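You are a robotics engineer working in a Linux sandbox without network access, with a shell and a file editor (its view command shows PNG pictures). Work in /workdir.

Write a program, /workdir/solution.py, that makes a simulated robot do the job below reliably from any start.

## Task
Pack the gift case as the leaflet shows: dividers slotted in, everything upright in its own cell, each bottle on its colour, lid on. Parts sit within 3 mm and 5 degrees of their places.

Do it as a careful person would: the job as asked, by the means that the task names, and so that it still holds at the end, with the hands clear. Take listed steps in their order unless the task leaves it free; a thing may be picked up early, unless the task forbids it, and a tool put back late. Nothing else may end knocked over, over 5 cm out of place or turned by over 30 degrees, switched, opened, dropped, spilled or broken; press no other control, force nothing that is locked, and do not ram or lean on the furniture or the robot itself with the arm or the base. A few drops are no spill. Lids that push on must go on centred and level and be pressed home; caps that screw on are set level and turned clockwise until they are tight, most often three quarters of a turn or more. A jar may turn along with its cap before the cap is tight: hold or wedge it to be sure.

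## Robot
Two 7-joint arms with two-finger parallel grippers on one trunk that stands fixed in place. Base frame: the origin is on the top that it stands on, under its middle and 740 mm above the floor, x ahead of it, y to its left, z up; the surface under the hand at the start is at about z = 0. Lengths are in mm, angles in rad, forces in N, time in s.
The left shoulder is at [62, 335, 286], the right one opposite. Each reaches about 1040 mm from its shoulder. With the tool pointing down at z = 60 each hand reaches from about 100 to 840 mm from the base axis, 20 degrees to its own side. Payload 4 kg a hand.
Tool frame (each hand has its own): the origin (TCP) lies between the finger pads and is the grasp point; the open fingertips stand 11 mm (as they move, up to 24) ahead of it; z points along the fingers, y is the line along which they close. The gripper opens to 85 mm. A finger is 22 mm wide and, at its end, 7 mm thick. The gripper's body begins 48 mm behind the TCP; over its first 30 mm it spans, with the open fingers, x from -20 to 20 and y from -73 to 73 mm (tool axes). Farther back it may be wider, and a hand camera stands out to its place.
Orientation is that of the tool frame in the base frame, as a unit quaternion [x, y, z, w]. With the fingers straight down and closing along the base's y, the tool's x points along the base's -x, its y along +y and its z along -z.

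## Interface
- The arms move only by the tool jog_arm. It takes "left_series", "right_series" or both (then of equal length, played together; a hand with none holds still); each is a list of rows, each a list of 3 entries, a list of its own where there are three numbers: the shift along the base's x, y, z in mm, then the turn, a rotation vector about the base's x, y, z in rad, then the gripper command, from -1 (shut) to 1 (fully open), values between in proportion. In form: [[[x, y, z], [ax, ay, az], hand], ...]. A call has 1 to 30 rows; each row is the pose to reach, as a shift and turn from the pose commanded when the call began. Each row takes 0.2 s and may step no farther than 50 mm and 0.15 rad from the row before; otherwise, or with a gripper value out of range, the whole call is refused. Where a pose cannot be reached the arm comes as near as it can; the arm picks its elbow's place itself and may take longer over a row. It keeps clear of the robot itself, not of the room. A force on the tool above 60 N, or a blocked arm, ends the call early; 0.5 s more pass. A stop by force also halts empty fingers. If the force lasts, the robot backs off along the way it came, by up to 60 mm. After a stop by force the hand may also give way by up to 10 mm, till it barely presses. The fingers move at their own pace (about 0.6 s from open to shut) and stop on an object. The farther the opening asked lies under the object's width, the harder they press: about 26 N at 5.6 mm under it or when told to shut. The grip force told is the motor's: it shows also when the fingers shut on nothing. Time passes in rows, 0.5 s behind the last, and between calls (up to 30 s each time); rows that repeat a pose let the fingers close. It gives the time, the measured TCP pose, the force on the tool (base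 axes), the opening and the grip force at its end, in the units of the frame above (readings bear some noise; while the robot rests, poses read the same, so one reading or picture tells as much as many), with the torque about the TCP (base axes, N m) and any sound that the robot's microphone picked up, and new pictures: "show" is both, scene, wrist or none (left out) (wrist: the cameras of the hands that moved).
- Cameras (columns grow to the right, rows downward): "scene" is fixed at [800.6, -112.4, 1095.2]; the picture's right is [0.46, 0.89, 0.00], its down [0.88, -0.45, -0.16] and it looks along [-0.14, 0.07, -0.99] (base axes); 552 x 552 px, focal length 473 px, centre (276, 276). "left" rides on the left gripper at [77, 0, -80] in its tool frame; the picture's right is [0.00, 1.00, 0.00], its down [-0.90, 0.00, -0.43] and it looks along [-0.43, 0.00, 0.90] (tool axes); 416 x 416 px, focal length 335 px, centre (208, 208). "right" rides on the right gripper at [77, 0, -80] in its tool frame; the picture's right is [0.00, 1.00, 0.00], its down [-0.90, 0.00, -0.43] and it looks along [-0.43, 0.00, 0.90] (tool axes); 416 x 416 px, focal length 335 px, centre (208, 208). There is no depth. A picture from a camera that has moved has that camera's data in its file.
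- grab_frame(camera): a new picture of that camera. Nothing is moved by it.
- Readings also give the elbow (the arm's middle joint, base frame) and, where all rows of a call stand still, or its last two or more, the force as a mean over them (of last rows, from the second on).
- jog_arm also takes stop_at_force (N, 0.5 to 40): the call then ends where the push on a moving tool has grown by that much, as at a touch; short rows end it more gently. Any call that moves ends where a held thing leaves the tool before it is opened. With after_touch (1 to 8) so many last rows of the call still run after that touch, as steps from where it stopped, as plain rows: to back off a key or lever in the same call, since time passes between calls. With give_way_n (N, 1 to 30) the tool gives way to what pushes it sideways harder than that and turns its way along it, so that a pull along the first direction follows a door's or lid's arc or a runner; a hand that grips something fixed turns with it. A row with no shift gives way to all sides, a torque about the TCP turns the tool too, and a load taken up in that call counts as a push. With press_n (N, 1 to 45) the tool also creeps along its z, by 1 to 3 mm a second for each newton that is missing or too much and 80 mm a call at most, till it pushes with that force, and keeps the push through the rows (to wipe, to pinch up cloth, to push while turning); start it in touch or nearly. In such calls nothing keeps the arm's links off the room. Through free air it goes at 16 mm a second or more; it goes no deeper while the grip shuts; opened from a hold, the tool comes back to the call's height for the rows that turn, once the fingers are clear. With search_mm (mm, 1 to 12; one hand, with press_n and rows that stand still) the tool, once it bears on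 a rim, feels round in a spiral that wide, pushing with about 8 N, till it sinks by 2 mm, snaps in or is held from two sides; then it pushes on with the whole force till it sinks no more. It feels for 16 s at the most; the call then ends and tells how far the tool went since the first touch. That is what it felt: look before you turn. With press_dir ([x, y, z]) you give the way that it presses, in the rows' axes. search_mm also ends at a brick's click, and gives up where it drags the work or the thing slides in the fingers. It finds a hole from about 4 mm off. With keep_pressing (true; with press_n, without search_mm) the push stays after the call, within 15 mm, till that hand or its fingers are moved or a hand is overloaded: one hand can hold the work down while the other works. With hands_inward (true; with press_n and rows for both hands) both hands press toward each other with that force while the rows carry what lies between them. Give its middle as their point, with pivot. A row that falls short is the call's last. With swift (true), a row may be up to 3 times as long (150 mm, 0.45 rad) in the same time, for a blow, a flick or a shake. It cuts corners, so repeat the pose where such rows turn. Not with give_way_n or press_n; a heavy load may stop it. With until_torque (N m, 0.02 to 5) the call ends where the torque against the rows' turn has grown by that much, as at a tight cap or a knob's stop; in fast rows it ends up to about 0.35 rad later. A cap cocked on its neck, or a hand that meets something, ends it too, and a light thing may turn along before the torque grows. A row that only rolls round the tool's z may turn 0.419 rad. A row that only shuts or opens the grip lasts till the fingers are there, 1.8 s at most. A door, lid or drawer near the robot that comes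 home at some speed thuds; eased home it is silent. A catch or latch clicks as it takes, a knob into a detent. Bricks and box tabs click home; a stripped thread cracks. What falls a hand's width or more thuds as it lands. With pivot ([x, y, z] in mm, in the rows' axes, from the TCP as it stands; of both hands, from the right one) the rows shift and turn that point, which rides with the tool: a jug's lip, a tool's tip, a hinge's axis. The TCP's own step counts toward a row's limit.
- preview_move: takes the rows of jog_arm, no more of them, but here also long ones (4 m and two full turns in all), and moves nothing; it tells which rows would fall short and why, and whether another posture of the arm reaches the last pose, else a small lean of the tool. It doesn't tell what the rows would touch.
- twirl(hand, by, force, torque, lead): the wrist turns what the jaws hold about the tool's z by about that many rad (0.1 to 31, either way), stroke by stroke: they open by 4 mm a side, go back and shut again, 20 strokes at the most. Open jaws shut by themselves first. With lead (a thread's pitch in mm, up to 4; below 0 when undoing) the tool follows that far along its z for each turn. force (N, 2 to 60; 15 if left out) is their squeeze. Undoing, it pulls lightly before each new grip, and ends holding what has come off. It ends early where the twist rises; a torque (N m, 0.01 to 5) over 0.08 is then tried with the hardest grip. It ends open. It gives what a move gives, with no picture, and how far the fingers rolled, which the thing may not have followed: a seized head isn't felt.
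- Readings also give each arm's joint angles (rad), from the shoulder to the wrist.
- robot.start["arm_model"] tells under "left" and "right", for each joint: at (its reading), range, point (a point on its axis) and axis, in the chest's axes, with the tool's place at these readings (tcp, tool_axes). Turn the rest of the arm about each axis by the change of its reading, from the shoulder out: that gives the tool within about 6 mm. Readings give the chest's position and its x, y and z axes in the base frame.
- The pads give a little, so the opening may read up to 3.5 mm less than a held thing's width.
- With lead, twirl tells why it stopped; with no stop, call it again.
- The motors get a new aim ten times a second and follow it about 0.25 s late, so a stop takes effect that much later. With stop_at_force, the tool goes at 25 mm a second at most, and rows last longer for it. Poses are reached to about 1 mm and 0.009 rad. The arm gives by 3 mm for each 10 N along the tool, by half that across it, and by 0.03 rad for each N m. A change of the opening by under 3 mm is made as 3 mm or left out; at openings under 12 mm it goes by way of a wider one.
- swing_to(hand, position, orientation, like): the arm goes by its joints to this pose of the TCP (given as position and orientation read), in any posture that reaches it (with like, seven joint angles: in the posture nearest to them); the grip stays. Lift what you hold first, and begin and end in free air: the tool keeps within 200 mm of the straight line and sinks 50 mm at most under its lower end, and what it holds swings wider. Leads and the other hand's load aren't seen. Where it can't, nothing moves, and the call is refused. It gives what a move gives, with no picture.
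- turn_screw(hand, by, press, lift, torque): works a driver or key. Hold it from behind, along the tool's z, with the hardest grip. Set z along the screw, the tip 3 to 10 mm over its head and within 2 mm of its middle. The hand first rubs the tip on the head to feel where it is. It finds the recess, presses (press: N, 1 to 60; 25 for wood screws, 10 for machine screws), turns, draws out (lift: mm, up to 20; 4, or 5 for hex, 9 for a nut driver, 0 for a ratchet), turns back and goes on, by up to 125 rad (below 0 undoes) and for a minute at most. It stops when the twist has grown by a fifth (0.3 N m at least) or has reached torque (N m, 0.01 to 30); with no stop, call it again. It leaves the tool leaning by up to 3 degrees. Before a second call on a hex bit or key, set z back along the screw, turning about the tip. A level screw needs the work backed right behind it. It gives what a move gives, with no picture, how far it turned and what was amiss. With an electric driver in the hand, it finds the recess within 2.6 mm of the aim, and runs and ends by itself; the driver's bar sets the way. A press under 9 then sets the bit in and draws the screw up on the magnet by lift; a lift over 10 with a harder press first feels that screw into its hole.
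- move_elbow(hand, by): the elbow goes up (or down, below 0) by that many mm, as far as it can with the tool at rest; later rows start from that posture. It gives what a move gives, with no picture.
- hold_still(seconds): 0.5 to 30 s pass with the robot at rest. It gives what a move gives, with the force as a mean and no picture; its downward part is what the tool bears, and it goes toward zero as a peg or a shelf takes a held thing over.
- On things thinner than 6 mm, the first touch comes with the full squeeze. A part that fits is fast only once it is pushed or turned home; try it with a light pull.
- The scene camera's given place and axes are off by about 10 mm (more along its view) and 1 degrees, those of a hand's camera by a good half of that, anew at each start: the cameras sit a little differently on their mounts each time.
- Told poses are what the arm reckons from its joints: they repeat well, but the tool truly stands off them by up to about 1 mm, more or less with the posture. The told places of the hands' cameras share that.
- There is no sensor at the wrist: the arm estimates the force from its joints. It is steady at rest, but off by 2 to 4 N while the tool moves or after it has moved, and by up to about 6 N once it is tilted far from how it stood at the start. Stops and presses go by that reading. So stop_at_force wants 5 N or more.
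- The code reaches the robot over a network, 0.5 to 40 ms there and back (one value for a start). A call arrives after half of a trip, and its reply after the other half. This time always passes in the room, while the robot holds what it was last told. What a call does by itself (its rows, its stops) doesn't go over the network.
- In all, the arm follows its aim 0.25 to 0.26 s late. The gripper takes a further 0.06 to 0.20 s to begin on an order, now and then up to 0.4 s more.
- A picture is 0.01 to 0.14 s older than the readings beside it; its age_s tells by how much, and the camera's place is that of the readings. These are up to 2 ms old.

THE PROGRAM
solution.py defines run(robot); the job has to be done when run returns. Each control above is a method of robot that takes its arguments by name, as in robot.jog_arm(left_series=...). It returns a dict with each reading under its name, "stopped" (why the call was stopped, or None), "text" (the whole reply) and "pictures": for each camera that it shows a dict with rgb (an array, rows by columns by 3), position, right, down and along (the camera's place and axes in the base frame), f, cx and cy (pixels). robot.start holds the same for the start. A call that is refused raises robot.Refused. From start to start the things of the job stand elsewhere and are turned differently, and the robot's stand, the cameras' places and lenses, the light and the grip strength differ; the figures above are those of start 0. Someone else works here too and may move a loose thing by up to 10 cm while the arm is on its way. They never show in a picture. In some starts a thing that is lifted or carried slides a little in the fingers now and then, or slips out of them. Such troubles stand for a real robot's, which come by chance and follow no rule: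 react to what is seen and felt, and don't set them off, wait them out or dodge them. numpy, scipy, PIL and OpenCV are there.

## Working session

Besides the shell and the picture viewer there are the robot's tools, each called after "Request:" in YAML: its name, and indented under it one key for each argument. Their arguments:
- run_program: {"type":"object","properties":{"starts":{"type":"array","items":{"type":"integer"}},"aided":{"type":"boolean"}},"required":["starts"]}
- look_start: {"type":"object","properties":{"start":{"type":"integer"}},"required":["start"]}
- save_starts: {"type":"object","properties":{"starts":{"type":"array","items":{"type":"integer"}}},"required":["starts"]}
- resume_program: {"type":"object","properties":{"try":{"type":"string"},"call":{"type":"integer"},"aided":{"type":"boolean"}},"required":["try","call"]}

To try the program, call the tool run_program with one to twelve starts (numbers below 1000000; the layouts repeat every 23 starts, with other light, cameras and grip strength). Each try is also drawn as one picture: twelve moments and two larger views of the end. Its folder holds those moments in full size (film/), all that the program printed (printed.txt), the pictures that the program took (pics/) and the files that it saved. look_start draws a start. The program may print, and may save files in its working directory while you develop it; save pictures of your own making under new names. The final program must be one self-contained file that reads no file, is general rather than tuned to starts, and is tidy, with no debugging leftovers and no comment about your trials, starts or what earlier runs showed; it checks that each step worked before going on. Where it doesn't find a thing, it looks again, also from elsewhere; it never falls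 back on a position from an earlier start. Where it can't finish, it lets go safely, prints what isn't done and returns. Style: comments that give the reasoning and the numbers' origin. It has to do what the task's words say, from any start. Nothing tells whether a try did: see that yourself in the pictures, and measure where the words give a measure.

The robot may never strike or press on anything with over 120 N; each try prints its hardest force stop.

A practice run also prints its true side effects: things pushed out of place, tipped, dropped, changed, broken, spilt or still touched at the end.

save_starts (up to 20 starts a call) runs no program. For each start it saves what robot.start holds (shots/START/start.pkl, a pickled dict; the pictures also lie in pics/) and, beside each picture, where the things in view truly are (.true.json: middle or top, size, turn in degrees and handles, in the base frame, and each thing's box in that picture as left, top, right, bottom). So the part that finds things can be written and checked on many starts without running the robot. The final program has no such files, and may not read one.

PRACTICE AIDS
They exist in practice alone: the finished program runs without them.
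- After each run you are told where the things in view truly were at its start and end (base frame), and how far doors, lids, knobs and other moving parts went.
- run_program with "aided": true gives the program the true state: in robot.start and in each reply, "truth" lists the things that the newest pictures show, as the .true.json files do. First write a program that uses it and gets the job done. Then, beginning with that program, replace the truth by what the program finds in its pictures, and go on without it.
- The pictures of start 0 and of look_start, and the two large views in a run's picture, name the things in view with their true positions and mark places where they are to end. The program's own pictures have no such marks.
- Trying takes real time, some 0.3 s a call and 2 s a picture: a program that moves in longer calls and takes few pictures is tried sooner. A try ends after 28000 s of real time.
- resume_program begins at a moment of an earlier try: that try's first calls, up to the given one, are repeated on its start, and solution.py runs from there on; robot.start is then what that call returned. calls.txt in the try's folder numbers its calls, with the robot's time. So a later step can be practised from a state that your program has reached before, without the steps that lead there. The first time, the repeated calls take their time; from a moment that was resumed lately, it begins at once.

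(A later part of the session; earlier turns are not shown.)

Request:
run_program:
  starts: [52,64,100,101,102,103]

```text
start 52: the program ran to its end; ended at 1140 s after 558 calls; force stops 0; side effects: none; picture: runs/017_start52/film.png
truly, at the start (base frame, mm): long divider middle [560.0, -370.0, 36.0], turned 90.0 degrees; short divider middle [660.0, -435.0, 36.0], turned 90.0 degrees; short divider middle [660.0, -305.0, 36.0], turned 90.0 degrees; short divider middle [610.0, -435.0, 36.0], turned 90.0 degrees; short divider middle [610.0, -305.0, 36.0], turned 90.0 degrees; cherry gift bottle middle [696.0, 235.0, 55.0], turned -12.0 degrees; ginger gift bottle middle [626.0, -47.0, 55.0], turned 9.0 degrees; lemon gift bottle middle [453.0, 260.0, 55.0], turned 20.0 degrees; mint gift bottle middle [646.0, 333.0, 55.0], turned 6.0 degrees; vanilla gift bottle middle [570.0, 215.0, 55.0], turned 161.0 degrees; cinnamon gift bottle middle [430.0, -30.0, 55.0], turned -101.0 degrees; elderberry gift bottle middle [635.0, 170.0, 55.0], turned 56.0 degrees; lavender gift bottle middle [391.0, 64.0, 55.0], turned -5.0 degrees; recipe tube middle [510.0, 334.0, 53.0], turned -107.0 degrees; bar measure middle [635.0, 240.0, 51.0], turned 90.0 degrees; gift case lid middle [450.0, -370.0, 56.0], turned 90.0 degrees
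truly, at the end (base frame, mm): gift case lid middle [525.0, -80.0, 84.0], turned 90.0 degrees; stapler arm middle [340.0, 558.0, 201.0], turned to -0.0 degrees (shut 0.0, open 9.0); tape dispenser middle [550.0, 550.0, 196.0], turned -90.0 degrees; stapler middle [340.0, 560.0, 176.0], turned -100.0 degrees; cheesecloth middle [270.0, -509.0, 28.0], its own corners [[286.0, -491.0, 9.0], [327.0, -401.0, 5.0], [294.0, -574.0, 30.0], [230.0, -657.0, 1.0]], 21% lying open; packing slip middle [480.0, 820.0, 160.0], turned -90.0 degrees
truly, parts that move: stapler arm turns from 0 (shut) to 9 (open) degrees: -0 at the start, -0 to -0 on the way, -0 at the end
Starting over with the long divider: it slipped out of the fingers.
The case is packed and closed.

start 64: the program ran to its end; ended at 1131 s after 534 calls; force stops 0; side effects: none; picture: runs/017_start64/film.png
truly, at the start (base frame, mm): long divider middle [510.0, -170.0, 36.0], turned 90.0 degrees; short divider middle [610.0, -235.0, 36.0], turned 90.0 degrees; short divider middle [610.0, -105.0, 36.0], turned 90.0 degrees; short divider middle [560.0, -235.0, 36.0], turned 90.0 degrees; short divider middle [560.0, -105.0, 36.0], turned 90.0 degrees; cherry gift bottle middle [562.0, 379.0, 55.0], turned -136.0 degrees; ginger gift bottle middle [602.0, 232.0, 55.0], turned 157.0 degrees; lemon gift bottle middle [388.0, 520.0, 55.0], turned 106.0 degrees; mint gift bottle middle [628.0, 525.0, 55.0], turned 56.0 degrees; vanilla gift bottle middle [461.0, 473.0, 55.0], turned -3.0 degrees; cinnamon gift bottle middle [348.0, 107.0, 55.0], turned -135.0 degrees; elderberry gift bottle middle [565.0, 451.0, 55.0], turned 79.0 degrees; lavender gift bottle middle [335.0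, 250.0, 55.0], turned -95.0 degrees; recipe tube middle [495.0, 540.0, 53.0], turned -87.0 degrees; bar measure middle [647.0, 401.0, 51.0], turned -75.0 degrees; gift case lid middle [400.0, -170.0, 56.0], turned 90.0 degrees
truly, at the end (base frame, mm): gift case lid middle [476.0, 121.0, 84.0], turned -90.0 degrees; stapler middle [290.0, 760.0, 176.0], turned -100.0 degrees; cheesecloth middle [220.0, -309.0, 28.0], its own corners [[236.0, -290.0, 9.0], [277.0, -201.0, 5.0], [244.0, -373.0, 30.0], [180.0, -457.0, 1.0]], 21% lying open; gift case middle [475.0, 120.0, 33.0], turned 90.0 degrees
Starting over with the lid: the lid is not where it was last seen.
The case is packed and closed.

start 100: the program ran to its end; ended at 465 s after 238 calls; force stops 0; side effects: none; picture: runs/017_start100/film.png
truly, at the start (base frame, mm): long divider middle [560.0, -270.0, 36.0], turned 90.0 degrees; short divider middle [660.0, -335.0, 36.0], turned 90.0 degrees; short divider middle [660.0, -205.0, 36.0], turned 90.0 degrees; short divider middle [610.0, -335.0, 36.0], turned 90.0 degrees; short divider middle [610.0, -205.0, 36.0], turned 90.0 degrees; cherry gift bottle middle [587.0, 272.0, 55.0], turned -168.0 degrees; ginger gift bottle middle [664.0, -4.0, 55.0], turned -35.0 degrees; lemon gift bottle middle [460.0, 406.0, 55.0], turned -100.0 degrees; mint gift bottle middle [607.0, 414.0, 55.0], turned -58.0 degrees; vanilla gift bottle middle [529.0, 353.0, 55.0], turned 161.0 degrees; cinnamon gift bottle middle [387.0, -7.0, 55.0], turned 108.0 degrees; elderberry gift bottle middle [695.0, 384.0, 55.0], turned -5.0 degrees; lavender gift bottle middle [606.0, 210.0, 55.0], turned -62.0 degrees; recipe tube middle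 [529.0, 443.0, 53.0], turned 84.0 degrees; bar measure middle [592.0, 349.0, 51.0], turned -81.0 degrees; gift case lid middle [480.0, -254.0, 56.0], turned -84.0 degrees
truly, at the end (base frame, mm): long divider middle [554.0, -271.0, 47.0], turned 90.0 degrees; short divider middle [660.0, -335.0, 36.0], turned 90.0 degrees; short divider middle [660.0, -205.0, 36.0], turned 90.0 degrees; short divider middle [610.0, -335.0, 36.0], turned 90.0 degrees; short divider middle [610.0, -205.0, 36.0], turned 90.0 degrees; cherry gift bottle middle [587.0, 272.0, 55.0], turned -168.0 degrees; ginger gift bottle middle [664.0, -4.0, 55.0], turned -35.0 degrees; lemon gift bottle middle [460.0, 406.0, 55.0], turned -100.0 degrees; mint gift bottle middle [607.0, 414.0, 55.0], turned -58.0 degrees; vanilla gift bottle middle [529.0, 353.0, 55.0], turned 161.0 degrees; cinnamon gift bottle middle [387.0, -7.0, 55.0], turned 108.0 degrees; elderberry gift bottle middle [695.0, 384.0, 55.0], turned -5.0 degrees; lavender gift bottle middle [606.0, 210.0, 55.0], turned -62.0 degrees; recipe tube middle [529.0, 443.0, 53.0], turned 84.0 degrees; bar measure middle [592.0, 349.0, 51.0], turned -81.0 degrees; gift case lid middle [480.0, -254.0, 56.0], turned -84.0 degrees
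Starting over with the long divider: it slipped out of the fingers.
Starting over with the long divider: the long divider is not where it was last seen.
Starting over with the long divider: the long divider is not where it was last seen.
Stopped: the long divider could not be packed.
Not done: long divider, short divider 1, short divider 2, short divider 3, short divider 4, measure, recipe tube, green bottle, yellow bottle, orange bottle, red bottle, blue bottle, purple bottle, brown bottle, cream bottle, lid.

start 101: the program ran to its end; ended at 1162 s after 544 calls; force stops 0; side effects: none; picture: runs/017_start101/film.png
truly, at the start (base frame, mm): long divider middle [510.0, -320.0, 36.0], turned 90.0 degrees; short divider middle [610.0, -385.0, 36.0], turned 90.0 degrees; short divider middle [610.0, -255.0, 36.0], turned 90.0 degrees; short divider middle [560.0, -385.0, 36.0], turned 90.0 degrees; short divider middle [560.0, -255.0, 36.0], turned 90.0 degrees; cherry gift bottle middle [646.0, 289.0, 55.0], turned -139.0 degrees; ginger gift bottle middle [633.0, -1.0, 55.0], turned -159.0 degrees; lemon gift bottle middle [345.0, 244.0, 55.0], turned -158.0 degrees; mint gift bottle middle [602.0, 362.0, 55.0], turned 157.0 degrees; vanilla gift bottle middle [495.0, 290.0, 55.0], turned 111.0 degrees; cinnamon gift bottle middle [347.0, 174.0, 55.0], turned -72.0 degrees; elderberry gift bottle middle [565.0, 293.0, 55.0], turned -155.0 degrees; lavender gift bottle middle [340.0, -59.0, 55.0], turned -108.0 degrees; recipe tube middle [451.0, 374.0, 53.0], turned -179.0 degrees; bar measure middle [428.0, 299.0, 51.0], turned 69.0 degrees; gift case lid middle [400.0, -320.0, 56.0], turned 90.0 degrees
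truly, at the end (base frame, mm): gift case lid middle [476.0, -29.0, 84.0], turned 90.0 degrees; cheesecloth middle [220.0, -459.0, 28.0], its own corners [[236.0, -440.0, 9.0], [277.0, -351.0, 5.0], [244.0, -523.0, 30.0], [180.0, -607.0, 1.0]], 21% lying open
The case is packed and closed.

start 102: the program ran to its end; ended at 977 s after 489 calls; force stops 0; side effects: gift tube broken; picture: runs/017_start102/film.png
truly, at the start (base frame, mm): long divider middle [560.0, -370.0, 36.0], turned 90.0 degrees; short divider middle [660.0, -435.0, 36.0], turned 90.0 degrees; short divider middle [660.0, -305.0, 36.0], turned 90.0 degrees; short divider middle [610.0, -435.0, 36.0], turned 90.0 degrees; short divider middle [610.0, -305.0, 36.0], turned 90.0 degrees; cherry gift bottle middle [545.0, 170.0, 55.0], turned 100.0 degrees; ginger gift bottle middle [624.0, -88.0, 55.0], turned 109.0 degrees; lemon gift bottle middle [395.0, 192.0, 55.0], turned -116.0 degrees; mint gift bottle middle [606.0, 344.0, 55.0], turned -144.0 degrees; vanilla gift bottle middle [618.0, 234.0, 55.0], turned 107.0 degrees; cinnamon gift bottle middle [569.0, 79.0, 55.0], turned 20.0 degrees; elderberry gift bottle middle [661.0, 166.0, 55.0], turned 174.0 degrees; lavender gift bottle middle [657.0, 86.0, 55.0], turned 12.0 degrees; recipe tube middle [480.0, 311.0, 53.0], turned 47.0 degrees; bar measure middle [682.0, 242.0, 51.0], turned 39.0 degrees; gift case lid middle [450.0, -370.0, 56.0], turned 90.0 degrees
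truly, at the end (base frame, mm): long divider middle [525.0, -80.0, 42.0], turned 90.0 degrees; short divider middle [525.0, -12.0, 42.0], turned 180.0 degrees; short divider middle [526.0, -102.0, 42.0], turned 180.0 degrees; short divider middle [525.0, -147.0, 42.0], turned -180.0 degrees; short divider middle [526.0, -57.0, 42.0], turned 180.0 degrees; cherry gift bottle middle [545.0, 170.0, 55.0], turned 100.0 degrees; ginger gift bottle middle [624.0, -88.0, 55.0], turned 109.0 degrees; lemon gift bottle middle [395.0, 192.0, 55.0], turned -116.0 degrees; mint gift bottle middle [606.0, 344.0, 55.0], turned -143.0 degrees; vanilla gift bottle middle [618.0, 234.0, 55.0], turned 107.0 degrees; cinnamon gift bottle middle [569.0, 79.0, 55.0], turned 20.0 degrees; elderberry gift bottle middle [661.0, 166.0, 55.0], turned 174.0 degrees; lavender gift bottle middle [657.0, 86.0, 55.0], turned 12.0 degrees; recipe tube middle [480.0, 301.0, 53.0], turned 49.0 degrees; bar measure middle [548.0, -80.0, 57.0], turned 85.0 degrees; gift case lid middle [450.0, -370.0, 56.0], turned 90.0 degrees
Starting over with the recipe tube: the recipe tube does not go in.
Starting over with the recipe tube: the recipe tube is not where it was last seen.
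Starting over with the recipe tube: the recipe tube is not where it was last seen.
Stopped: the recipe tube could not be packed.
Not done: recipe tube, green bottle, yellow bottle, orange bottle, red bottle, blue bottle, purple bottle, brown bottle, cream bottle, lid.

start 103: the program ran to its end; ended at 665 s after 349 calls; force stops 0; side effects: none; picture: runs/017_start103/film.png
truly, at the start (base frame, mm): long divider middle [510.0, -220.0, 36.0], turned 90.0 degrees; short divider middle [610.0, -285.0, 36.0], turned 90.0 degrees; short divider middle [610.0, -155.0, 36.0], turned 90.0 degrees; short divider middle [560.0, -285.0, 36.0], turned 90.0 degrees; short divider middle [560.0, -155.0, 36.0], turned 90.0 degrees; cherry gift bottle middle [495.0, 320.0, 55.0], turned 100.0 degrees; ginger gift bottle middle [638.0, 167.0, 55.0], turned 120.0 degrees; lemon gift bottle middle [378.0, 369.0, 55.0], turned -158.0 degrees; mint gift bottle middle [541.0, 480.0, 55.0], turned -56.0 degrees; vanilla gift bottle middle [628.0, 390.0, 55.0], turned 37.0 degrees; cinnamon gift bottle middle [349.0, 276.0, 55.0], turned 107.0 degrees; elderberry gift bottle middle [608.0, 18.0, 55.0], turned 145.0 degrees; lavender gift bottle middle [373.0, 135.0, 55.0], turned 22.0 degrees; recipe tube middle [427.0, 470.0, 53.0], turned 154.0 degrees; bar measure middle [554.0, 392.0, 51.0], turned -176.0 degrees; gift case lid middle [400.0, -220.0, 56.0], turned 90.0 degrees
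truly, at the end (base frame, mm): long divider middle [475.0, 70.0, 42.0], turned 90.0 degrees; short divider middle [475.0, 47.0, 42.0], turned -180.0 degrees; short divider middle [475.0, 2.0, 42.0], turned -180.0 degrees; short divider middle [532.0, -284.0, 24.0], turned 90.0 degrees; short divider middle [475.0, 92.0, 42.0], turned 180.0 degrees; cherry gift bottle middle [495.0, 320.0, 55.0], turned 100.0 degrees; ginger gift bottle middle [638.0, 167.0, 55.0], turned 120.0 degrees; lemon gift bottle middle [378.0, 369.0, 55.0], turned -158.0 degrees; mint gift bottle middle [541.0, 480.0, 55.0], turned -56.0 degrees; vanilla gift bottle middle [628.0, 390.0, 55.0], turned 37.0 degrees; cinnamon gift bottle middle [349.0, 276.0, 55.0], turned 107.0 degrees; elderberry gift bottle middle [608.0, 18.0, 55.0], turned 145.0 degrees; lavender gift bottle middle [373.0, 135.0, 55.0], turned 22.0 degrees; recipe tube middle [427.0, 470.0, 53.0], turned 154.0 degrees; bar measure middle [554.0, 392.0, 51.0], turned -176.0 degrees; gift case lid middle [400.0, -220.0, 56.0], turned 90.0 degrees
Starting over with the short divider 1: it slipped out of the fingers.
Starting over with the short divider 4: it slipped out of the fingers.
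Starting over with the short divider 4: it slipped out of the fingers.
Stopped: the short divider 4 is out of reach.
Not done: short divider 4, measure, recipe tube, green bottle, yellow bottle, orange bottle, red bottle, blue bottle, purple bottle, brown bottle, cream bottle, lid.
```

```bash
cd /workdir; ls; wc -l src/*; cat src/35_bench.py
```

```text
aided0.py
aided1.py
ba0.py
cal.pkl
cal2.pkl
cal3.pkl
cap.py
col.pkl
dev.py
devwrap.py
e1.py
e2.py
e3.py
ed.py
geo.py
ld.py
mk.py
montage.py
mot.py
pics
runs
sh.py
shots
sm.py
solution.py
src
start0
t1.py
t10.py
t11.py
t12.py
t13.py
t14.py
t15.py
t16.py
t17.py
t18.py
t19.py
t2.py
t20.py
t21.py
t22.py
t23.py
t24.py
t25.py
t26.py
t3.py
t4.py
t5.py
t6.py
t7.py
t8.py
t9.py
v
xs.py
   58 src/10_geometry.py
   94 src/20_shapes.py
  193 src/25_parts.py
  216 src/30_vision.py
  206 src/35_bench.py
  169 src/40_hand.py
  319 src/50_job.py
 1255 total


# ------------------------------------------------------------------------------------------
# The bench: where everything stands
# ------------------------------------------------------------------------------------------

TOLERANCE = 2.6  # the task's 3 mm, less what the measurement may err by


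class Trouble(Exception):
    """A step cannot be done."""


class Missing(Trouble):
    def __init__(self, thing):
        super().__init__(f"the {thing.name} is not where it was last seen")
        self.thing = thing


def tone(colours):
    """Colours on a scale where hue counts fully, and exposure by a third."""
    logs = np.log(np.asarray(colours, float) + 10)
    return logs - 0.65 * logs.mean(-1, keepdims=True)


def median_colour(samples):
    samples = np.vstack(samples)
    return np.median(samples, 0) if len(samples) else np.full(3, 128.0)


class Bench:
    def __init__(self):
        self.parts = leaflet()
        self.case = Case(self.parts)

    def loose(self, kind=Part):
        return [part for part in self.parts if isinstance(part, kind) and not part.packed]

    def seat(self, part):
        return self.case.frame @ part.seat

    def solids(self, *but):
        return [solid.within(thing.frame) for thing in [self.case, *self.loose()]
                if thing not in but and thing.frame is not None for solid in thing.shape.solids]

    def refit(self, thing, views, frame=None, judged=slice(None)):
        """Measures an upright thing anew near a pose; false if the `judged` views do not show it.
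        The wider search is a second choice, since it can take one edge for another."""
        frame = thing.frame if frame is None else frame
        doubt = (4, 4, 0.5, 1e-4 if isinstance(thing, Item) else 0.03)
        shape, solids, fits = thing.shape, self.solids(thing), []
        for reaches in ((4, 3, 2, 1.5), (14, 10, 7, 5, 3, 2, 1.5)):
            fits.append(Fit(lambda x: [(view, view.camera, shape, frame @ upright(*x)) for view in views],
                            np.zeros(4), doubt, reaches, solids))
            if fits[-1].support(judged) > 0.7:
                break
        fit = max(fits, key=lambda fit: fit.support(judged))
        x, y, _, yaw = fit.x
        LOG("refit", thing.name, len(fits), place_of(frame @ upright(x, y)), fit.x, round(fit.support(judged), 2), fit.in_sight[-2:])
        if fit.support(judged) >= thing.proof:
            thing.frame = frame @ upright(x, y, 0, yaw)
        return fit.support(judged) >= thing.proof

    def check_seat(self, part, views):
        """Counts a part as packed if it is seen in its seat, and as lost if it is not seen near it."""
        part.packed, part.frame = False, None
        if self.refit(part, views, self.seat(part)):
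            part.packed = np.linalg.norm(self.misplacement(part, part.frame)[0]) < TOLERANCE
            LOG("   seated", self.misplacement(part, part.frame)[0], "tilt 0")

    def sight(self, part, frame, views, slides):
        """Measures the case together with a part in or above it, and gives the part's pose.

        Only their places relative to each other matter. The first view sets the frame; a second
        one, from the other arm, may be off by that arm's own error (0.7 mm, 4 mrad). Between pads
        or in grooves the part can only slide and pivot in its own plane; several starts are tried.
        """
        case, grip = self.case.shape, pose((part.height - part.depth / 2) * UP)

        def stage(x):
            cameras = [views[0].camera] + [view.camera @ pose(x[10:13], x[13:]) for view in views[1:]]
            placed = frame @ grip @ pose(x[4:7], x[7:10]) @ inverse(grip)
            return [(view, camera, shape, where) for view, camera in zip(views, cameras)
                    for shape, where in ((case, upright(*x[:4])), (part.shape, placed))]

        of_case, of_part = np.s_[0::2], np.s_[1::2]
        doubt = [3, 3, 0.5, 0.02, 1.2, 0.5, 4, 0.003, part.swing, 0.002] + ([0.7] * 3 + [0.004] * 3) * len(views[1:])
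        starts = [(0, slide, pivot) for pivot in (0, 0.04, -0.04) for slide in slides] + [(-4, 0, 0), (4, 0, 0)]
        solids, fits = self.solids(self.case, part) + views[0].fingers * len(views[1:]), []
        for along, slide, pivot in starts:
            start = np.zeros(len(doubt))
            start[[0, 1, 2, 3, 4, 6, 8]] = *place_of(self.case.frame), yaw_of(self.case.frame), along, slide, pivot
            fits.append(Fit(stage, start, doubt, (7, 5, 3, 2, 1.5, 1.5), solids))
            if min(fits[-1].support(of_case), fits[-1].support(of_part)) > 0.82:
                break
        # A later, less likely start has to do clearly better than the first.
        fit = max(fits, key=lambda fit: fit.support(of_case) + fit.support(of_part) + 0.03 * (fit is fits[0]))
        LOG("sight", len(fits), "sup", fit.hits / np.maximum(fit.in_sight, 1), fit.in_sight, "dcase", fit.x[:3] - place_of(self.case.frame), round(1e3 * (fit.x[3] - yaw_of(self.case.frame)), 1), "dpart", fit.x[4:7], (fit.x[7:10] * 1e3).round())
        if fit.least_support(of_case) < 0.57:  # from this close: over 0.7 if right, mostly under 0.4 if wrong
            raise Missing(self.case)
        self.case.frame = upright(*fit.x[:2], MAT, fit.x[3])
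        if fit.support(of_part) < part.proof:
            raise Missing(part)
        return raised(stage(fit.x)[1][3], MAT - fit.x[2])

    def misplacement(self, part, frame):
        """How a pose differs from a part's seat: its foot in the seat's axes, and its tilt."""
        offset = inverse(self.seat(part)) @ frame
        return place_of(offset), np.arccos(min(offset[2, 2], 1.0))

    def spot_case(self, views, yaws, rises=(0,)):
        """Where the empty case seems to be to cameras that are not calibrated, hence in blurred maps.
        To a camera that is off along its line of sight, it seems higher or lower as well."""
        maps = EdgeMaps(views, 2.5)
        score, frame = max(((score, raised(frame, rise)) for rise in rises for score, frame in maps.matches(
            moved(pose(rise * UP), self.case.marks), yaws, 1, 0)), key=lambda match: match[0])
        LOG("spot", score, place_of(frame), yaw_of(frame))
        # The black dot tells which way round it stands; the place across from it is white.
        dark, light = (median_colour([view.colours(carry(frame, circle(0, row * PITCH / 2, FLOOR, 5)[:, :3]))
                                      for view in views]).sum() for row in (1, -1))
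        return frame if dark < light else frame @ upright(0, 0, 0, np.pi)

    def calibrate(self, hand, around, others):
        """Fits a hand camera's mount together with the case; false if the pictures disagree.

        In pictures from `around` the case, an error of the mount turns with the hand while the
        case stays, which tells the two apart. Its first estimate is refined on the dots, which lie
        too far apart to be taken for each other, and then on all edges in all pictures.
        """
        hand.mount = NOMINAL_MOUNT
        yaws = yaw_of(self.case.frame) + np.linspace(-0.06, 0.06, 5)
        seeming = [self.spot_case([view], yaws, (-12, 0, 12)) for view in around]
        first = np.linalg.lstsq(np.vstack([np.c_[np.eye(3, 2), -view.camera[:3, :3]] for view in around]),
                                np.concatenate([place_of(frame) - MAT * UP for frame in seeming]), rcond=None)[0]
        x = [*first[:2], MAT, yaw_of(seeming[0]), *first[2:], 0, 0, 0]
        for views, shape, reaches in ((around, Shape(self.case.dots.values(), self.case.empty.solids), (10, 8, 5, 3, 2)),
                                      (around + others, self.case.empty, (3, 2, 1.5, 1.5))):
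            fit = Fit(lambda x: [(view, view.tool @ NOMINAL_MOUNT @ pose(x[4:7], x[7:]), shape, upright(*x[:4]))
                                 for view in views], x, [10, 10, 1, 0.05] + [6] * 3 + [0.015] * 3, reaches)
            x = fit.x
        LOG("calibrate", hand.side, x[:4], x[4:7], x[7:] * 1e3, round(fit.support(), 2), fit.least_support(np.s_[:len(around)]), first)
        if fit.least_support(np.s_[:len(around)]) < 0.75:
            return False
        hand.mount, self.case.frame = NOMINAL_MOUNT @ pose(x[4:7], x[7:]), upright(*x[:2], MAT, x[3])
        return True

    def find_case(self, views, maps):
        """Finds the case again; false if it is not seen. Nobody turns it right round."""
        if self.refit(self.case, views):
            return True
        yaws = yaw_of(self.case.frame) + np.arange(-1, 1, 0.02)
        return any(self.refit(self.case, views, frame)
                   for _, frame in maps.matches(self.case.marks, yaws, 12, 10))

    def find_lost(self, views, maps):
        """Searches the mat round the case for all parts that have no pose."""
        maps.occupy(self.case)
        for kind in (Lid, Item, LongDivider, ShortDivider):
            lost = [part for part in self.loose(kind) if part.frame is None]
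            if lost:
                (self.find_items if kind is Item else self.find_alike)(lost, views, maps)

    def find_alike(self, parts, views, maps):
        """Gives parts of one oblong shape the best matches that a fit bears out."""
        yaws = np.arange(0, np.pi, 2.2 / parts[0].half[0])  # the ends stay within the maps' blur
        matches = maps.matches(parts[0].marks, yaws, len(parts) + 6, 15)
        for part in parts:
            if any(self.refit(part, views, frame) for _, frame in matches):
                maps.occupy(part)

    def find_items(self, items, views, maps):
        """Finds the round tops, and shares them out among the items by colour."""
        marks = np.vstack(list({item.height: item.marks for item in items}.values()))
        # True tops score 0.5 or more, anything else under 0.3.
        matches = list(maps.matches(marks, [0], len(items), 28))
        frames = [frame for score, frame in matches if score > 0.33]
        if not frames:
            return
        known = self.solids()
        seen = [self.colours_at(frame, views, known + [Cylinder(19.5, 0, 94, other) for other in frames
                                                       if other is not frame]) for frame in frames]
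        apart = np.linalg.norm(tone(seen)[:, None] - tone([item.colours for item in items]), axis=3)
        costs = apart @ (1.0, 0.5)  # tops are often overexposed
        LOG("tops", np.array([s for s, _ in matches]))
        pairs = list(zip(*linear_sum_assignment(costs)))
        LOG("costs", np.array([costs[a, b] for a, b in pairs]), "margin", min([costs[a, d] + costs[c, b] - costs[a, b] - costs[c, d] for a, b in pairs for c, d in pairs if a != c] or [9]).__round__(2))
        for found, item in pairs:
            items[item].frame = frames[found]
        for item in items:
            if item.frame is not None and self.refit(item, views):
                maps.occupy(item)
            else:
                item.frame = None

    @staticmethod
    def colours_at(frame, views, solids):
        """The colours of the side and the top of whichever item stands at a place."""
        sides, tops = [np.zeros((0, 3))], []
        for view in views:
            eye = carry(inverse(frame), place_of(view.camera))
            tops.append(view.colours(carry(frame, circle(0, 0, 90, 5, 8)[:, :3]), solids))
            if np.hypot(*eye[:2]) > 0.25 * eye[2]:  # from steeper above, the shoulder hides the label
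                angles = np.arctan2(eye[1], eye[0]) + np.linspace(-0.7, 0.7, 5)
                points = [(14 * np.cos(angle), 14 * np.sin(angle), z) for angle in angles for z in range(12, 37, 6)]
                sides.append(view.colours(carry(frame, points), solids))
        return median_colour(sides), median_colour(tops)
```

```bash
cd /workdir; cat src/40_hand.py
```

```text
# ------------------------------------------------------------------------------------------
# The arms
# ------------------------------------------------------------------------------------------

POINTING_DOWN = pose(turn=np.diag([-1.0, 1.0, -1.0]))
CAMERA_TILT = 0.446    # between the line of sight and the fingers
WRIST_BACK = 310       # from the TCP to the wrist's centre, by the arm model
WRIST_REACH = 722      # from the shoulder to the wrist: 735 stretched out, less a margin
HEADINGS = (-0.25, 5.0)  # the wrist joint's range as a yaw of the left hand; mirrored for the right


def tool_pose(place, yaw, lean=0.0):
    """The fingers pointing down. At yaw 0 the camera is on the robot's side and looks away from
    it; a positive lean tips the line of sight toward the vertical."""
    return upright(*place, yaw) @ pose(turn=(0, lean, 0)) @ POINTING_DOWN


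def pinched(held):
    """A pose in the tool frame, squared to the pads. They are flat and centre what they hold, so
    it can only slide and pivot between them."""
    y, z = np.array([0, np.sign(held[1, 1]), 0]), unit(held[:3, 2] * (1, 0, 1))
    return pose(place_of(held) * (1, 0, 1), np.c_[np.cross(y, z), y, z])


class Hand:
    """One arm. Moves are planned from the measured pose, so errors never add up."""

    def __init__(self, robot, side, readings):
        self.robot, self.side, self.readings = robot, side, readings
        self.sign = 1 if side == "left" else -1
        self.shoulder = np.array([62.0, self.sign * 335.0, 286.0])
        self.mount = NOMINAL_MOUNT
        self.opening = 85.0
        self.held = None  # the pose of what it holds, in the tool frame

    def reading(self, name):
        return np.array(self.readings[f"{self.side}_{name}"], float)

    @property
    def tool(self):
        return pose(self.reading("position"), Rotation.from_quat(self.reading("orientation")).as_matrix())

    def heading(self, frame):
        """A tool pose's yaw, unwrapped so that its cut lies in the wrist's dead angle."""
        quaternion = Rotation.from_matrix((frame @ POINTING_DOWN)[:3, :3]).as_quat()
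        middle = self.sign * np.mean(HEADINGS)
        return middle + wrap(2 * np.arctan2(quaternion[2], quaternion[3]) - middle)

    def stretch(self, frame):
        return np.linalg.norm(carry(frame, (0, 0, -WRIST_BACK)) - self.shoulder)

    def reaches(self, *frames):
        return all(self.stretch(frame) <= WRIST_REACH
                   and HEADINGS[0] <= self.sign * self.heading(frame) <= HEADINGS[1] for frame in frames)

    def aimed(self, target, distance, yaw, slant, row=0.1):
        """The tool pose whose camera looks at a point from `slant` off the vertical. The point
        lies `row` rad above the picture's centre, since the fingers fill the lower corners."""
        frame = tool_pose((0, 0, 0), yaw, CAMERA_TILT - slant - row)
        sight = np.array([np.cos(yaw) * np.sin(slant), np.sin(yaw) * np.sin(slant), -np.cos(slant)])
        frame[:3, 3] = target - distance * sight - place_of(frame @ self.mount)
        return frame

    def call(self, control, **arguments):
        try:
            reply = getattr(self.robot, control)(**arguments)
        except self.robot.Refused as refusal:
            raise Trouble(f"the {self.side} arm refused a move: {refusal}") from refusal
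        self.readings.update(reply)
        return reply

    def send(self, rows, **options):
        """Plays rows of (shift, turn) and gives the reply."""
        grip = self.opening / 42.5 - 1
        series = [[[float(v) for v in shift], [float(v) for v in turn], grip] for shift, turn in rows]
        reply = self.call("jog_arm", **{self.side + "_series": series}, **options)
        if self.held is not None and (self.reading("width") < 1.0 or "left the tool" in (reply["stopped"] or "")):
            self.held = None
            raise Trouble("it slipped out of the fingers")
        return reply

    def move(self, goal, step=45.0):
        """Goes straight to a pose through free air, starting and ending gently."""
        start = self.tool
        yaws = np.array([self.heading(start), self.heading(goal)])
        tilts = np.array([turn_between(tool_pose((0, 0, 0), yaw), frame)
                          for yaw, frame in zip(yaws, (start, goal))])
        places = np.array([place_of(start), place_of(goal)])
        angle = abs(yaws[1] - yaws[0]) + np.linalg.norm(tilts[1] - tilts[0])
        # A cosine ramp peaks at pi / 2 of its mean speed; a row may turn 0.15 rad at most.
        count = int(np.pi / 2 * max(np.linalg.norm(places[1] - places[0]) / step, angle / 0.14)) + 1
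        path = []
        for share in (1 - np.cos(np.pi * np.arange(1, count + 1) / count)) / 2:
            mix = np.array([1 - share, share])
            path.append(pose(mix @ places, mix @ tilts) @ tool_pose((0, 0, 0), mix @ yaws))
        for first in range(0, count, 22):  # 22 rows stay under half a turn
            part = path[first:first + 22]
            reply = self.send([(place_of(f) - place_of(start), turn_between(start, f)) for f in part])
            if reply["stopped"]:
                raise Trouble(f"the {self.side} arm was stopped: {reply['stopped']}")
            start = part[-1]
        if np.linalg.norm(place_of(self.tool) - places[1]) > 12:
            raise Trouble(f"the {self.side} arm cannot reach {np.round(places[1])}")

    def nudge(self, shift, turn=(0, 0, 0), step=4.0, touch=None):
        """A slow move from the commanded pose; true if it ended at a push of `touch` newtons."""
        count = min(30, int(max(np.linalg.norm(shift) / step, np.linalg.norm(turn) / 0.05)) + 1)
        rows = [(np.multiply(shift, k / count), np.multiply(turn, k / count)) for k in range(1, count + 1)]
        return bool(self.send(rows, **({"stop_at_force": touch} if touch else {}))["stopped"])

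    def lower(self, goal, step=4.0, touch=6):
        """Goes slowly to a pose close by, feeling for obstacles; true if it met one."""
        return self.nudge(place_of(goal) - place_of(self.tool), step=step, touch=touch)

    def rise(self, height, step=25.0):
        if self.tool[2, 3] < height - 2:
            self.move(raised(self.tool, height - self.tool[2, 3]), step)

    def settle(self, held, goal, tolerance):
        """Brings a frame that rides with the tool to a goal, more finely than single moves can.

        The arm makes no step under about 1 mm or 0.009 rad, but reads its pose far better. So each
        correction is made by way of a small detour, until a reading is good.
        """
        for _ in range(6):
            now = self.tool @ held
            shift, turn = place_of(goal) - place_of(now), turn_between(now, goal)
            LOG("     settle", shift, turn * 1e3)
            turn[abs(turn) < (0.007, 0.007, 0.004)] = 0
            if not turn.any() and np.hypot(*shift[:2]) < tolerance and abs(shift[2]) < 1.5:
                break
            shift -= np.cross(turn, place_of(now) - place_of(self.tool))
            shift[abs(shift) < (tolerance / 2, tolerance / 2, 0.7)] = 0
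            # Under 1 mm, much of the error is the last move's chance, which the next won't repeat.
            shift -= np.clip(0.5 * shift, -0.3, 0.3)
            detour = shift - np.sign(shift) * (2, 2, 0) + UP, turn - 0.02 * np.sign(turn)
            self.send([detour, detour, (shift, turn)])

    def set_opening(self, opening):
        """Opens or shuts the fingers, and gives the width that they come to."""
        self.opening, self.held = float(opening), None
        self.send([((0, 0, 0), (0, 0, 0))] * 3)
        return float(self.reading("width"))

    def look(self):
        """A picture is up to 0.14 s older than the readings, so it is taken after a pause."""
        return View(self, self.send([((0, 0, 0), (0, 0, 0))], show="wrist"))

    def resting_pose(self):
        """Out of the other arm's way, and well above the leaflet (275 mm high)."""
        return tool_pose((450, self.sign * 430, 340), self.sign * np.pi / 2)

    def rest(self):
        if np.linalg.norm(place_of(self.tool) - place_of(self.resting_pose())) > 5:
            self.rise(230)
            self.move(self.resting_pose())

    def unwind(self):
        """Swings to the resting pose in the elbow-up posture that HEADINGS holds for."""
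        goal = self.resting_pose()
        posture = (-0.6, 0.45, -0.7, 1.4, 0.3, 1.5, 1.4)  # both arms read alike in mirrored postures
        swing = dict(hand=self.side, position=place_of(goal).tolist(), like=list(posture),
                     orientation=Rotation.from_matrix(goal[:3, :3]).as_quat().tolist())
        try:
            self.call("swing_to", **swing)
        except Trouble:  # from nearer by, the swing is shorter
            self.move(pose(place_of(goal), self.tool[:3, :3]))
            self.call("swing_to", **swing)
```

```bash
cd /workdir; cat src/50_job.py
```

```text
# ------------------------------------------------------------------------------------------
# The job
# ------------------------------------------------------------------------------------------

CARRY = 125.0     # a carried part's foot clears everything; the tallest, a packed bottle, is at 108
CLEAR = 120.0     # and so do empty fingertips
LOOK = 175.0      # the TCP's height for looking and for travel with empty fingers
HOVER = 6.0       # the gap under a part while it is lined up
# Where a part is aimed, try by try, in case its measured pose is off by a little.
AIMS = [(0, 0), (0, 0), (0.7, 0), (-0.7, 0), (0, 0.7), (0, -0.7)]
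OBSERVER = np.radians(50)  # the bearing from the case to the watching camera, and its slant


def clear_of_leaflet(tool):
    """Whether camera and knuckles stay 25 mm in front of the leaflet, which stands at x = 330 at
    the most and leans back by 0.6 mm a mm."""
    x, _, z = carry(tool, [(100, 0, -80), (0, 75, -60), (0, -75, -60)]).T
    return (x > 330 - 0.6 * z + 25).all()


class Job:
    def __init__(self, robot):
        readings = dict(robot.start)
        self.left, self.right = self.hands = [Hand(robot, side, readings) for side in ("left", "right")]
        self.bench = Bench()
        self.scans = 0

    def other(self, hand):
        return self.left if hand is self.right else self.right

    def run(self):
        for hand in self.hands:
            hand.unwind()
            hand.set_opening(85)
        self.calibrate()
        *contents, lid = self.bench.parts
        for _ in range(3):
            for part in contents:
                self.pack(part)
            if self.inspect_contents():
                return self.pack(lid)
        raise Trouble("the contents do not stay in their places")

    # -- Looking round ---------------------------------------------------------------------

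    def scan(self, hand):
        """Pictures of a hand's half of the table from straight above, each time from new places."""
        aside = 25 * (self.scans // 2 % 3)
        self.scans += 1
        hand.rest()
        views, rows = [], (520, 380, 240, 100, -40)
        for x, y in [(440, y) for y in rows] + [(580, y) for y in rows[::-1]]:
            hand.move(hand.aimed((x - aside / 2, hand.sign * (y + aside), 100), 330, hand.sign * np.pi / 2, 0, 0))
            views.append(hand.look())
        hand.rest()
        return views

    def calibrate(self):
        """Calibrates both hand cameras on the case, seen from all four sides, and finds the parts."""
        for _ in range(3):
            views = self.scan(self.left) + self.scan(self.right)
            self.bench.case.frame = self.bench.spot_case(views, np.arange(0, np.pi, 0.03))
            if all(self.bench.calibrate(hand, self.circle_case(hand), [view for view in views if view.hand is hand])
                   for hand in self.hands):
                return self.bench.find_lost(views, EdgeMaps(views, 1.2))
        raise Missing(self.bench.case)

    def circle_case(self, hand):
        views = []
        for quarter in range(4):
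            goal = hand.aimed(carry(self.bench.case.frame, FLOOR * UP), 290, hand.sign * quarter * np.pi / 2, 0.36)
            if hand.reaches(goal):
                hand.move(goal)
                views.append(hand.look())
        hand.rest()
        return views

    def survey(self, part):
        """Finds the case and all loose parts afresh. The part in work may have slipped into its seat."""
        for hand in self.hands:
            hand.rest()
        for other in self.bench.loose():
            other.frame = None
        views = self.scan(self.left) + self.scan(self.right)
        maps = EdgeMaps(views, 1.2)
        found = self.bench.find_case(views, maps)
        self.bench.check_seat(part, views)
        if found:
            self.bench.find_lost(views, maps)

    def find_case(self, hand):
        views = self.scan(hand)
        self.bench.find_case(views, EdgeMaps(views, 1.2))

    def inspect_contents(self):
        """Before the lid hides them: whether all items still stand in their places."""
        self.left.rest()
        views = self.circle_case(self.right)
        if not self.bench.refit(self.bench.case, views):
            self.find_case(self.right)
            views = self.circle_case(self.right)
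        for part in self.bench.parts:
            if isinstance(part, Item):
                self.bench.check_seat(part, views)
        return not self.bench.loose(Item)

    # -- One part --------------------------------------------------------------------------

    def pack(self, part):
        """Whatever goes wrong, the part is put back if it is still held, and looked for afresh."""
        for _ in range(6):
            if part.frame is None:
                self.survey(part)
            elif not part.packed:
                LOG("=== pack", part.name)
                hand, grip, yaw = self.plan(part)
                try:
                    self.take(hand, part, grip)
                    self.deliver(hand, part, yaw)
                    self.make_sure(hand, part)
                except Trouble as trouble:
                    print(f"Starting over with the {part.name}: {trouble}.")
                    self.put_back(hand, part)
                    part.frame = None
            if part.packed:
                return
        raise Trouble(f"the {part.name} could not be " + ("found" if part.frame is None else "packed"))

    def plan(self, part):
        """Chooses the hand, its grip (the tool's pose in the part's frame) and its yaw in the case."""
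        case = self.bench.case.frame
        seat = self.bench.seat(part)
        place = (part.height - part.depth + fingertip(part.width)) * UP
        neighbours = np.array([place_of(self.bench.seat(other) if other.packed else other.frame)[:2] for other in self.bench.parts
                               if other is not part and isinstance(other, Item) and other.frame is not None])
        options = []
        if isinstance(part, Item):
            # Between the neighbours in the case there is most room along the diagonals.
            grips = [(hand, yaw, lean) for hand in self.hands for lean in (0, -0.1, 0.1, -0.2, 0.2)
                     for yaw in np.arange(24) * np.pi / 12]
            seat_yaws = yaw_of(case) + np.pi / 4 + np.arange(4) * np.pi / 2
        else:
            # These lie on the right. The holding hand's camera keeps away from the watching hand.
            grips = [(self.right, yaw, 0) for yaw in (0, np.pi)]
            seat_yaws = [yaw for yaw in yaw_of(seat) + np.array([0, np.pi]) if np.cos(yaw - OBSERVER) > 0]
        for hand, yaw, lean in grips:
            grip = tool_pose(place, yaw, lean)
            at_part = part.frame @ grip
            if not (hand.reaches(at_part, raised(at_part, CARRY - MAT)) and clear_of_leaflet(at_part)):
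                continue
            crowding = 0
            if len(neighbours):
                tips = carry(at_part, [(x, side * (part.opening / 2 + 12.5), 0) for x in (-11, 0, 11) for side in SIDES])
                gap = np.linalg.norm(tips[:, None, :2] - neighbours, axis=2).min() - 14
                crowding = max(0, 20 - gap) / 3
            for seat_yaw in seat_yaws:
                at_case = tool_pose(place_of(seat) + place + (CARRY - seat[2, 3]) * UP, seat_yaw, lean)
                if hand.reaches(at_case):
                    turn = abs(hand.heading(at_case) - hand.heading(at_part))
                    stretch = max(hand.stretch(at_part), hand.stretch(at_case))
                    awkward = abs(hand.sign * hand.heading(at_part) - np.pi / 2)
                    # The camera sees most of the case from above its middle.
                    aside = np.linalg.norm((place_of(at_case @ hand.mount) - place_of(case))[:2])
                    cost = crowding + 20 * abs(lean) + 0.3 * (turn + awkward) + stretch / 100 + aside / 50
                    options.append((cost, hand, grip, seat_yaw))
        if not options:
            raise Trouble(f"the {part.name} is out of reach")
        return min(options, key=lambda option: option[0])[1:]

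    def take(self, hand, part, grip):
        """Looks at the part twice on the way down, grips it and lifts it straight up."""
        self.other(hand).rest()
        hand.rise(LOOK)
        hand.opening = part.opening
        # A long part needs distance to fit in the picture, and a divider shows its length only from aside.
        first = part.frame @ grip
        first[:3, 3] = first[0, 3] - 45 * isinstance(part, Divider), first[1, 3], LOOK + part.half[0]
        hand.move(first)
        views = []
        for gap in (part.depth + 12, 0):
            views.append(hand.look())
            if not self.bench.refit(part, views, judged=np.s_[-1:]):
                raise Missing(part)
            goal = raised(part.frame @ grip, gap)
            if gap:
                hand.move(raised(goal, max(CLEAR + fingertip(0) - goal[2, 3], 0)))
            else:
                hand.settle(np.eye(4), raised(goal, hand.tool[2, 3] - goal[2, 3]), 1.0)
            if hand.lower(goal):
                raise Missing(part)
        width = hand.set_opening(0)
        if not max(part.width - 3.5, 1) <= width <= part.width + 1.5:  # the pads give by 3.5 at most
            hand.set_opening(part.opening)
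            raise Missing(part)
        part.frame = part.facing(part.frame, hand.heading(hand.tool))
        hand.held = inverse(hand.tool) @ part.frame
        hand.rise(hand.tool[2, 3] + CARRY - part.frame[2, 3])

    def put_back(self, hand, part):
        """Sets a part that is still held down where it came from, and withdraws."""
        if hand.held is not None:
            hand.rise(hand.tool[2, 3] + CARRY - (hand.tool @ hand.held)[2, 3])
            self.other(hand).rest()
            hand.held = pinched(hand.held)
            hand.move(raised(part.frame, CARRY - part.frame[2, 3]) @ inverse(hand.held))
            for aside in AIMS:  # a divider may have to be offered to its holder several times
                above = part.frame @ pose((*aside, 25))
                hand.lower(above @ inverse(hand.held))
                hand.settle(hand.held, above, 0.3)
                hand.nudge(-26 * UP, step=1.5, touch=6)
                if (hand.tool @ hand.held)[2, 3] < part.frame[2, 3] + 6:
                    break
        hand.set_opening(part.opening)
        hand.rise(LOOK)

    def seat(self, part, yaw, height=0, aside=(0, 0)):
        """A part's pose above its seat, for a hand that comes at a given yaw."""
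        return part.facing(self.bench.seat(part) @ pose((*aside, height)), yaw)

    def views_of(self, hand, part):
        """Dividers and the lid hide their own ends from the hand's camera, so the other hand watches."""
        return [hand.look()] if isinstance(part, Item) else [hand.look(), self.other(hand).look()]

    def measure(self, hand, part):
        """Measures how the part is held; gives its foot's place over the seat, and its tilt."""
        frame = self.bench.sight(part, hand.tool @ pinched(hand.held), self.views_of(hand, part), (0, -4, -8))
        hand.held = inverse(hand.tool) @ frame
        foot, tilt = self.bench.misplacement(part, frame)
        LOG("   foot", foot, "tilt", round(tilt * 1e3), "held", place_of(hand.held))
        return foot, tilt

    def deliver(self, hand, part, yaw):
        """Carries the held part to the case and leaves it in its seat."""
        other, height = self.other(hand), CARRY - MAT - part.seat[2, 3]
        for _ in range(3):
            hand.move(self.seat(part, yaw, height) @ inverse(hand.held))
            if not isinstance(part, Item):
                other.opening = 85
                target = np.r_[place_of(self.bench.seat(part))[:2], part.height + 25]
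                other.move(other.aimed(target, 310, OBSERVER + np.pi, OBSERVER))
            try:
                self.measure(hand, part)
                hand.settle(hand.held, self.seat(part, yaw, height), 1.5)
                return self.insert(hand, part, yaw)
            except Missing as trouble:
                if trouble.thing is not self.bench.case:
                    raise
                print(f"Looking round: {trouble}.")
                hand.rest()
                self.find_case(other)
        raise Missing(self.bench.case)

    def insert(self, hand, part, yaw):
        """Lines the part up just above the case, lowers it in and lets go once it is down."""
        hover = part.entry + HOVER
        for aside in AIMS:
            hand.lower(self.seat(part, yaw, hover, aside) @ inverse(hand.held))
            for _ in range(3):
                hand.settle(hand.held, self.seat(part, yaw, hover, aside), part.aim)
                foot, tilt = self.measure(hand, part)
                if np.hypot(*(foot[:2] - aside)) < 1.5 * part.aim and tilt < 0.015 and foot[2] > part.entry + 1:
                    break
            # A part that catches at one end pivots in the fingers before any force shows, so the
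            # first few mm are checked by eye.
            if not hand.nudge((part.entered - foot[2]) * UP, step=1.0, touch=6):
                before = tilt
                foot, tilt = self.measure(hand, part)
                if foot[2] < part.entered + 3 and tilt < before + 0.02 and np.hypot(*foot[:2]) < TOLERANCE:
                    hand.nudge((part.release - foot[2]) * UP, step=2.0, touch=part.push)
                    foot, tilt = self.bench.misplacement(part, hand.tool @ hand.held)
                    LOG("   down", foot)
                    if foot[2] < max(part.release, 0) + 6:  # it may have slid down a little meanwhile
                        hand.set_opening(part.opening)
                        return
            LOG("   BLOCKED")
            hand.nudge((hover + 4 - self.bench.misplacement(part, hand.tool @ hand.held)[0][2]) * UP)
            self.measure(hand, part)
        raise Trouble(f"the {part.name} does not go in")

    def make_sure(self, hand, part):
        """Looks whether a part sits in its seat. A divider or the lid is pressed home if it stands high."""
        above = raised(hand.tool, max(LOOK - hand.tool[2, 3], 50))
        hand.move(above, 25)
        if isinstance(part, Item):
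            self.bench.check_seat(part, [hand.look()])
            if not part.packed:
                self.bench.check_seat(part, self.circle_case(hand))
            return
        seat = self.seat(part, hand.heading(above))
        for _ in range(3):
            part.frame = self.bench.sight(part, seat, self.views_of(hand, part), (0, 5, 11, 17))
            foot, tilt = self.bench.misplacement(part, part.frame)
            LOG("   seated", foot, "tilt", round(tilt * 1e3))
            part.packed = np.hypot(*foot[:2]) < TOLERANCE and foot[2] + tilt * part.half[0] < 2.5
            if part.packed:
                return
            hand.set_opening(0)
            top = carry(seat, (part.height + fingertip(0)) * UP)
            hand.lower(pose(top + (foot[2] + 5) * UP))
            hand.lower(pose(top - 8 * UP), 1.0, part.push + 5)
            hand.move(above, 25)
        raise Trouble(f"the {part.name} does not go home")


def run(robot):
    job = Job(robot)
    try:
        job.run()
    except Trouble as trouble:
        print(f"Stopped: {trouble}.")
    for hand in job.hands:
        try:
            hand.rest()
        except Trouble as trouble:
            print(f"Not withdrawn: {trouble}.")
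    left = [part.name for part in job.bench.loose()]
    print("Not done: " + ", ".join(left) + "." if left else "The case is packed and closed.")
```

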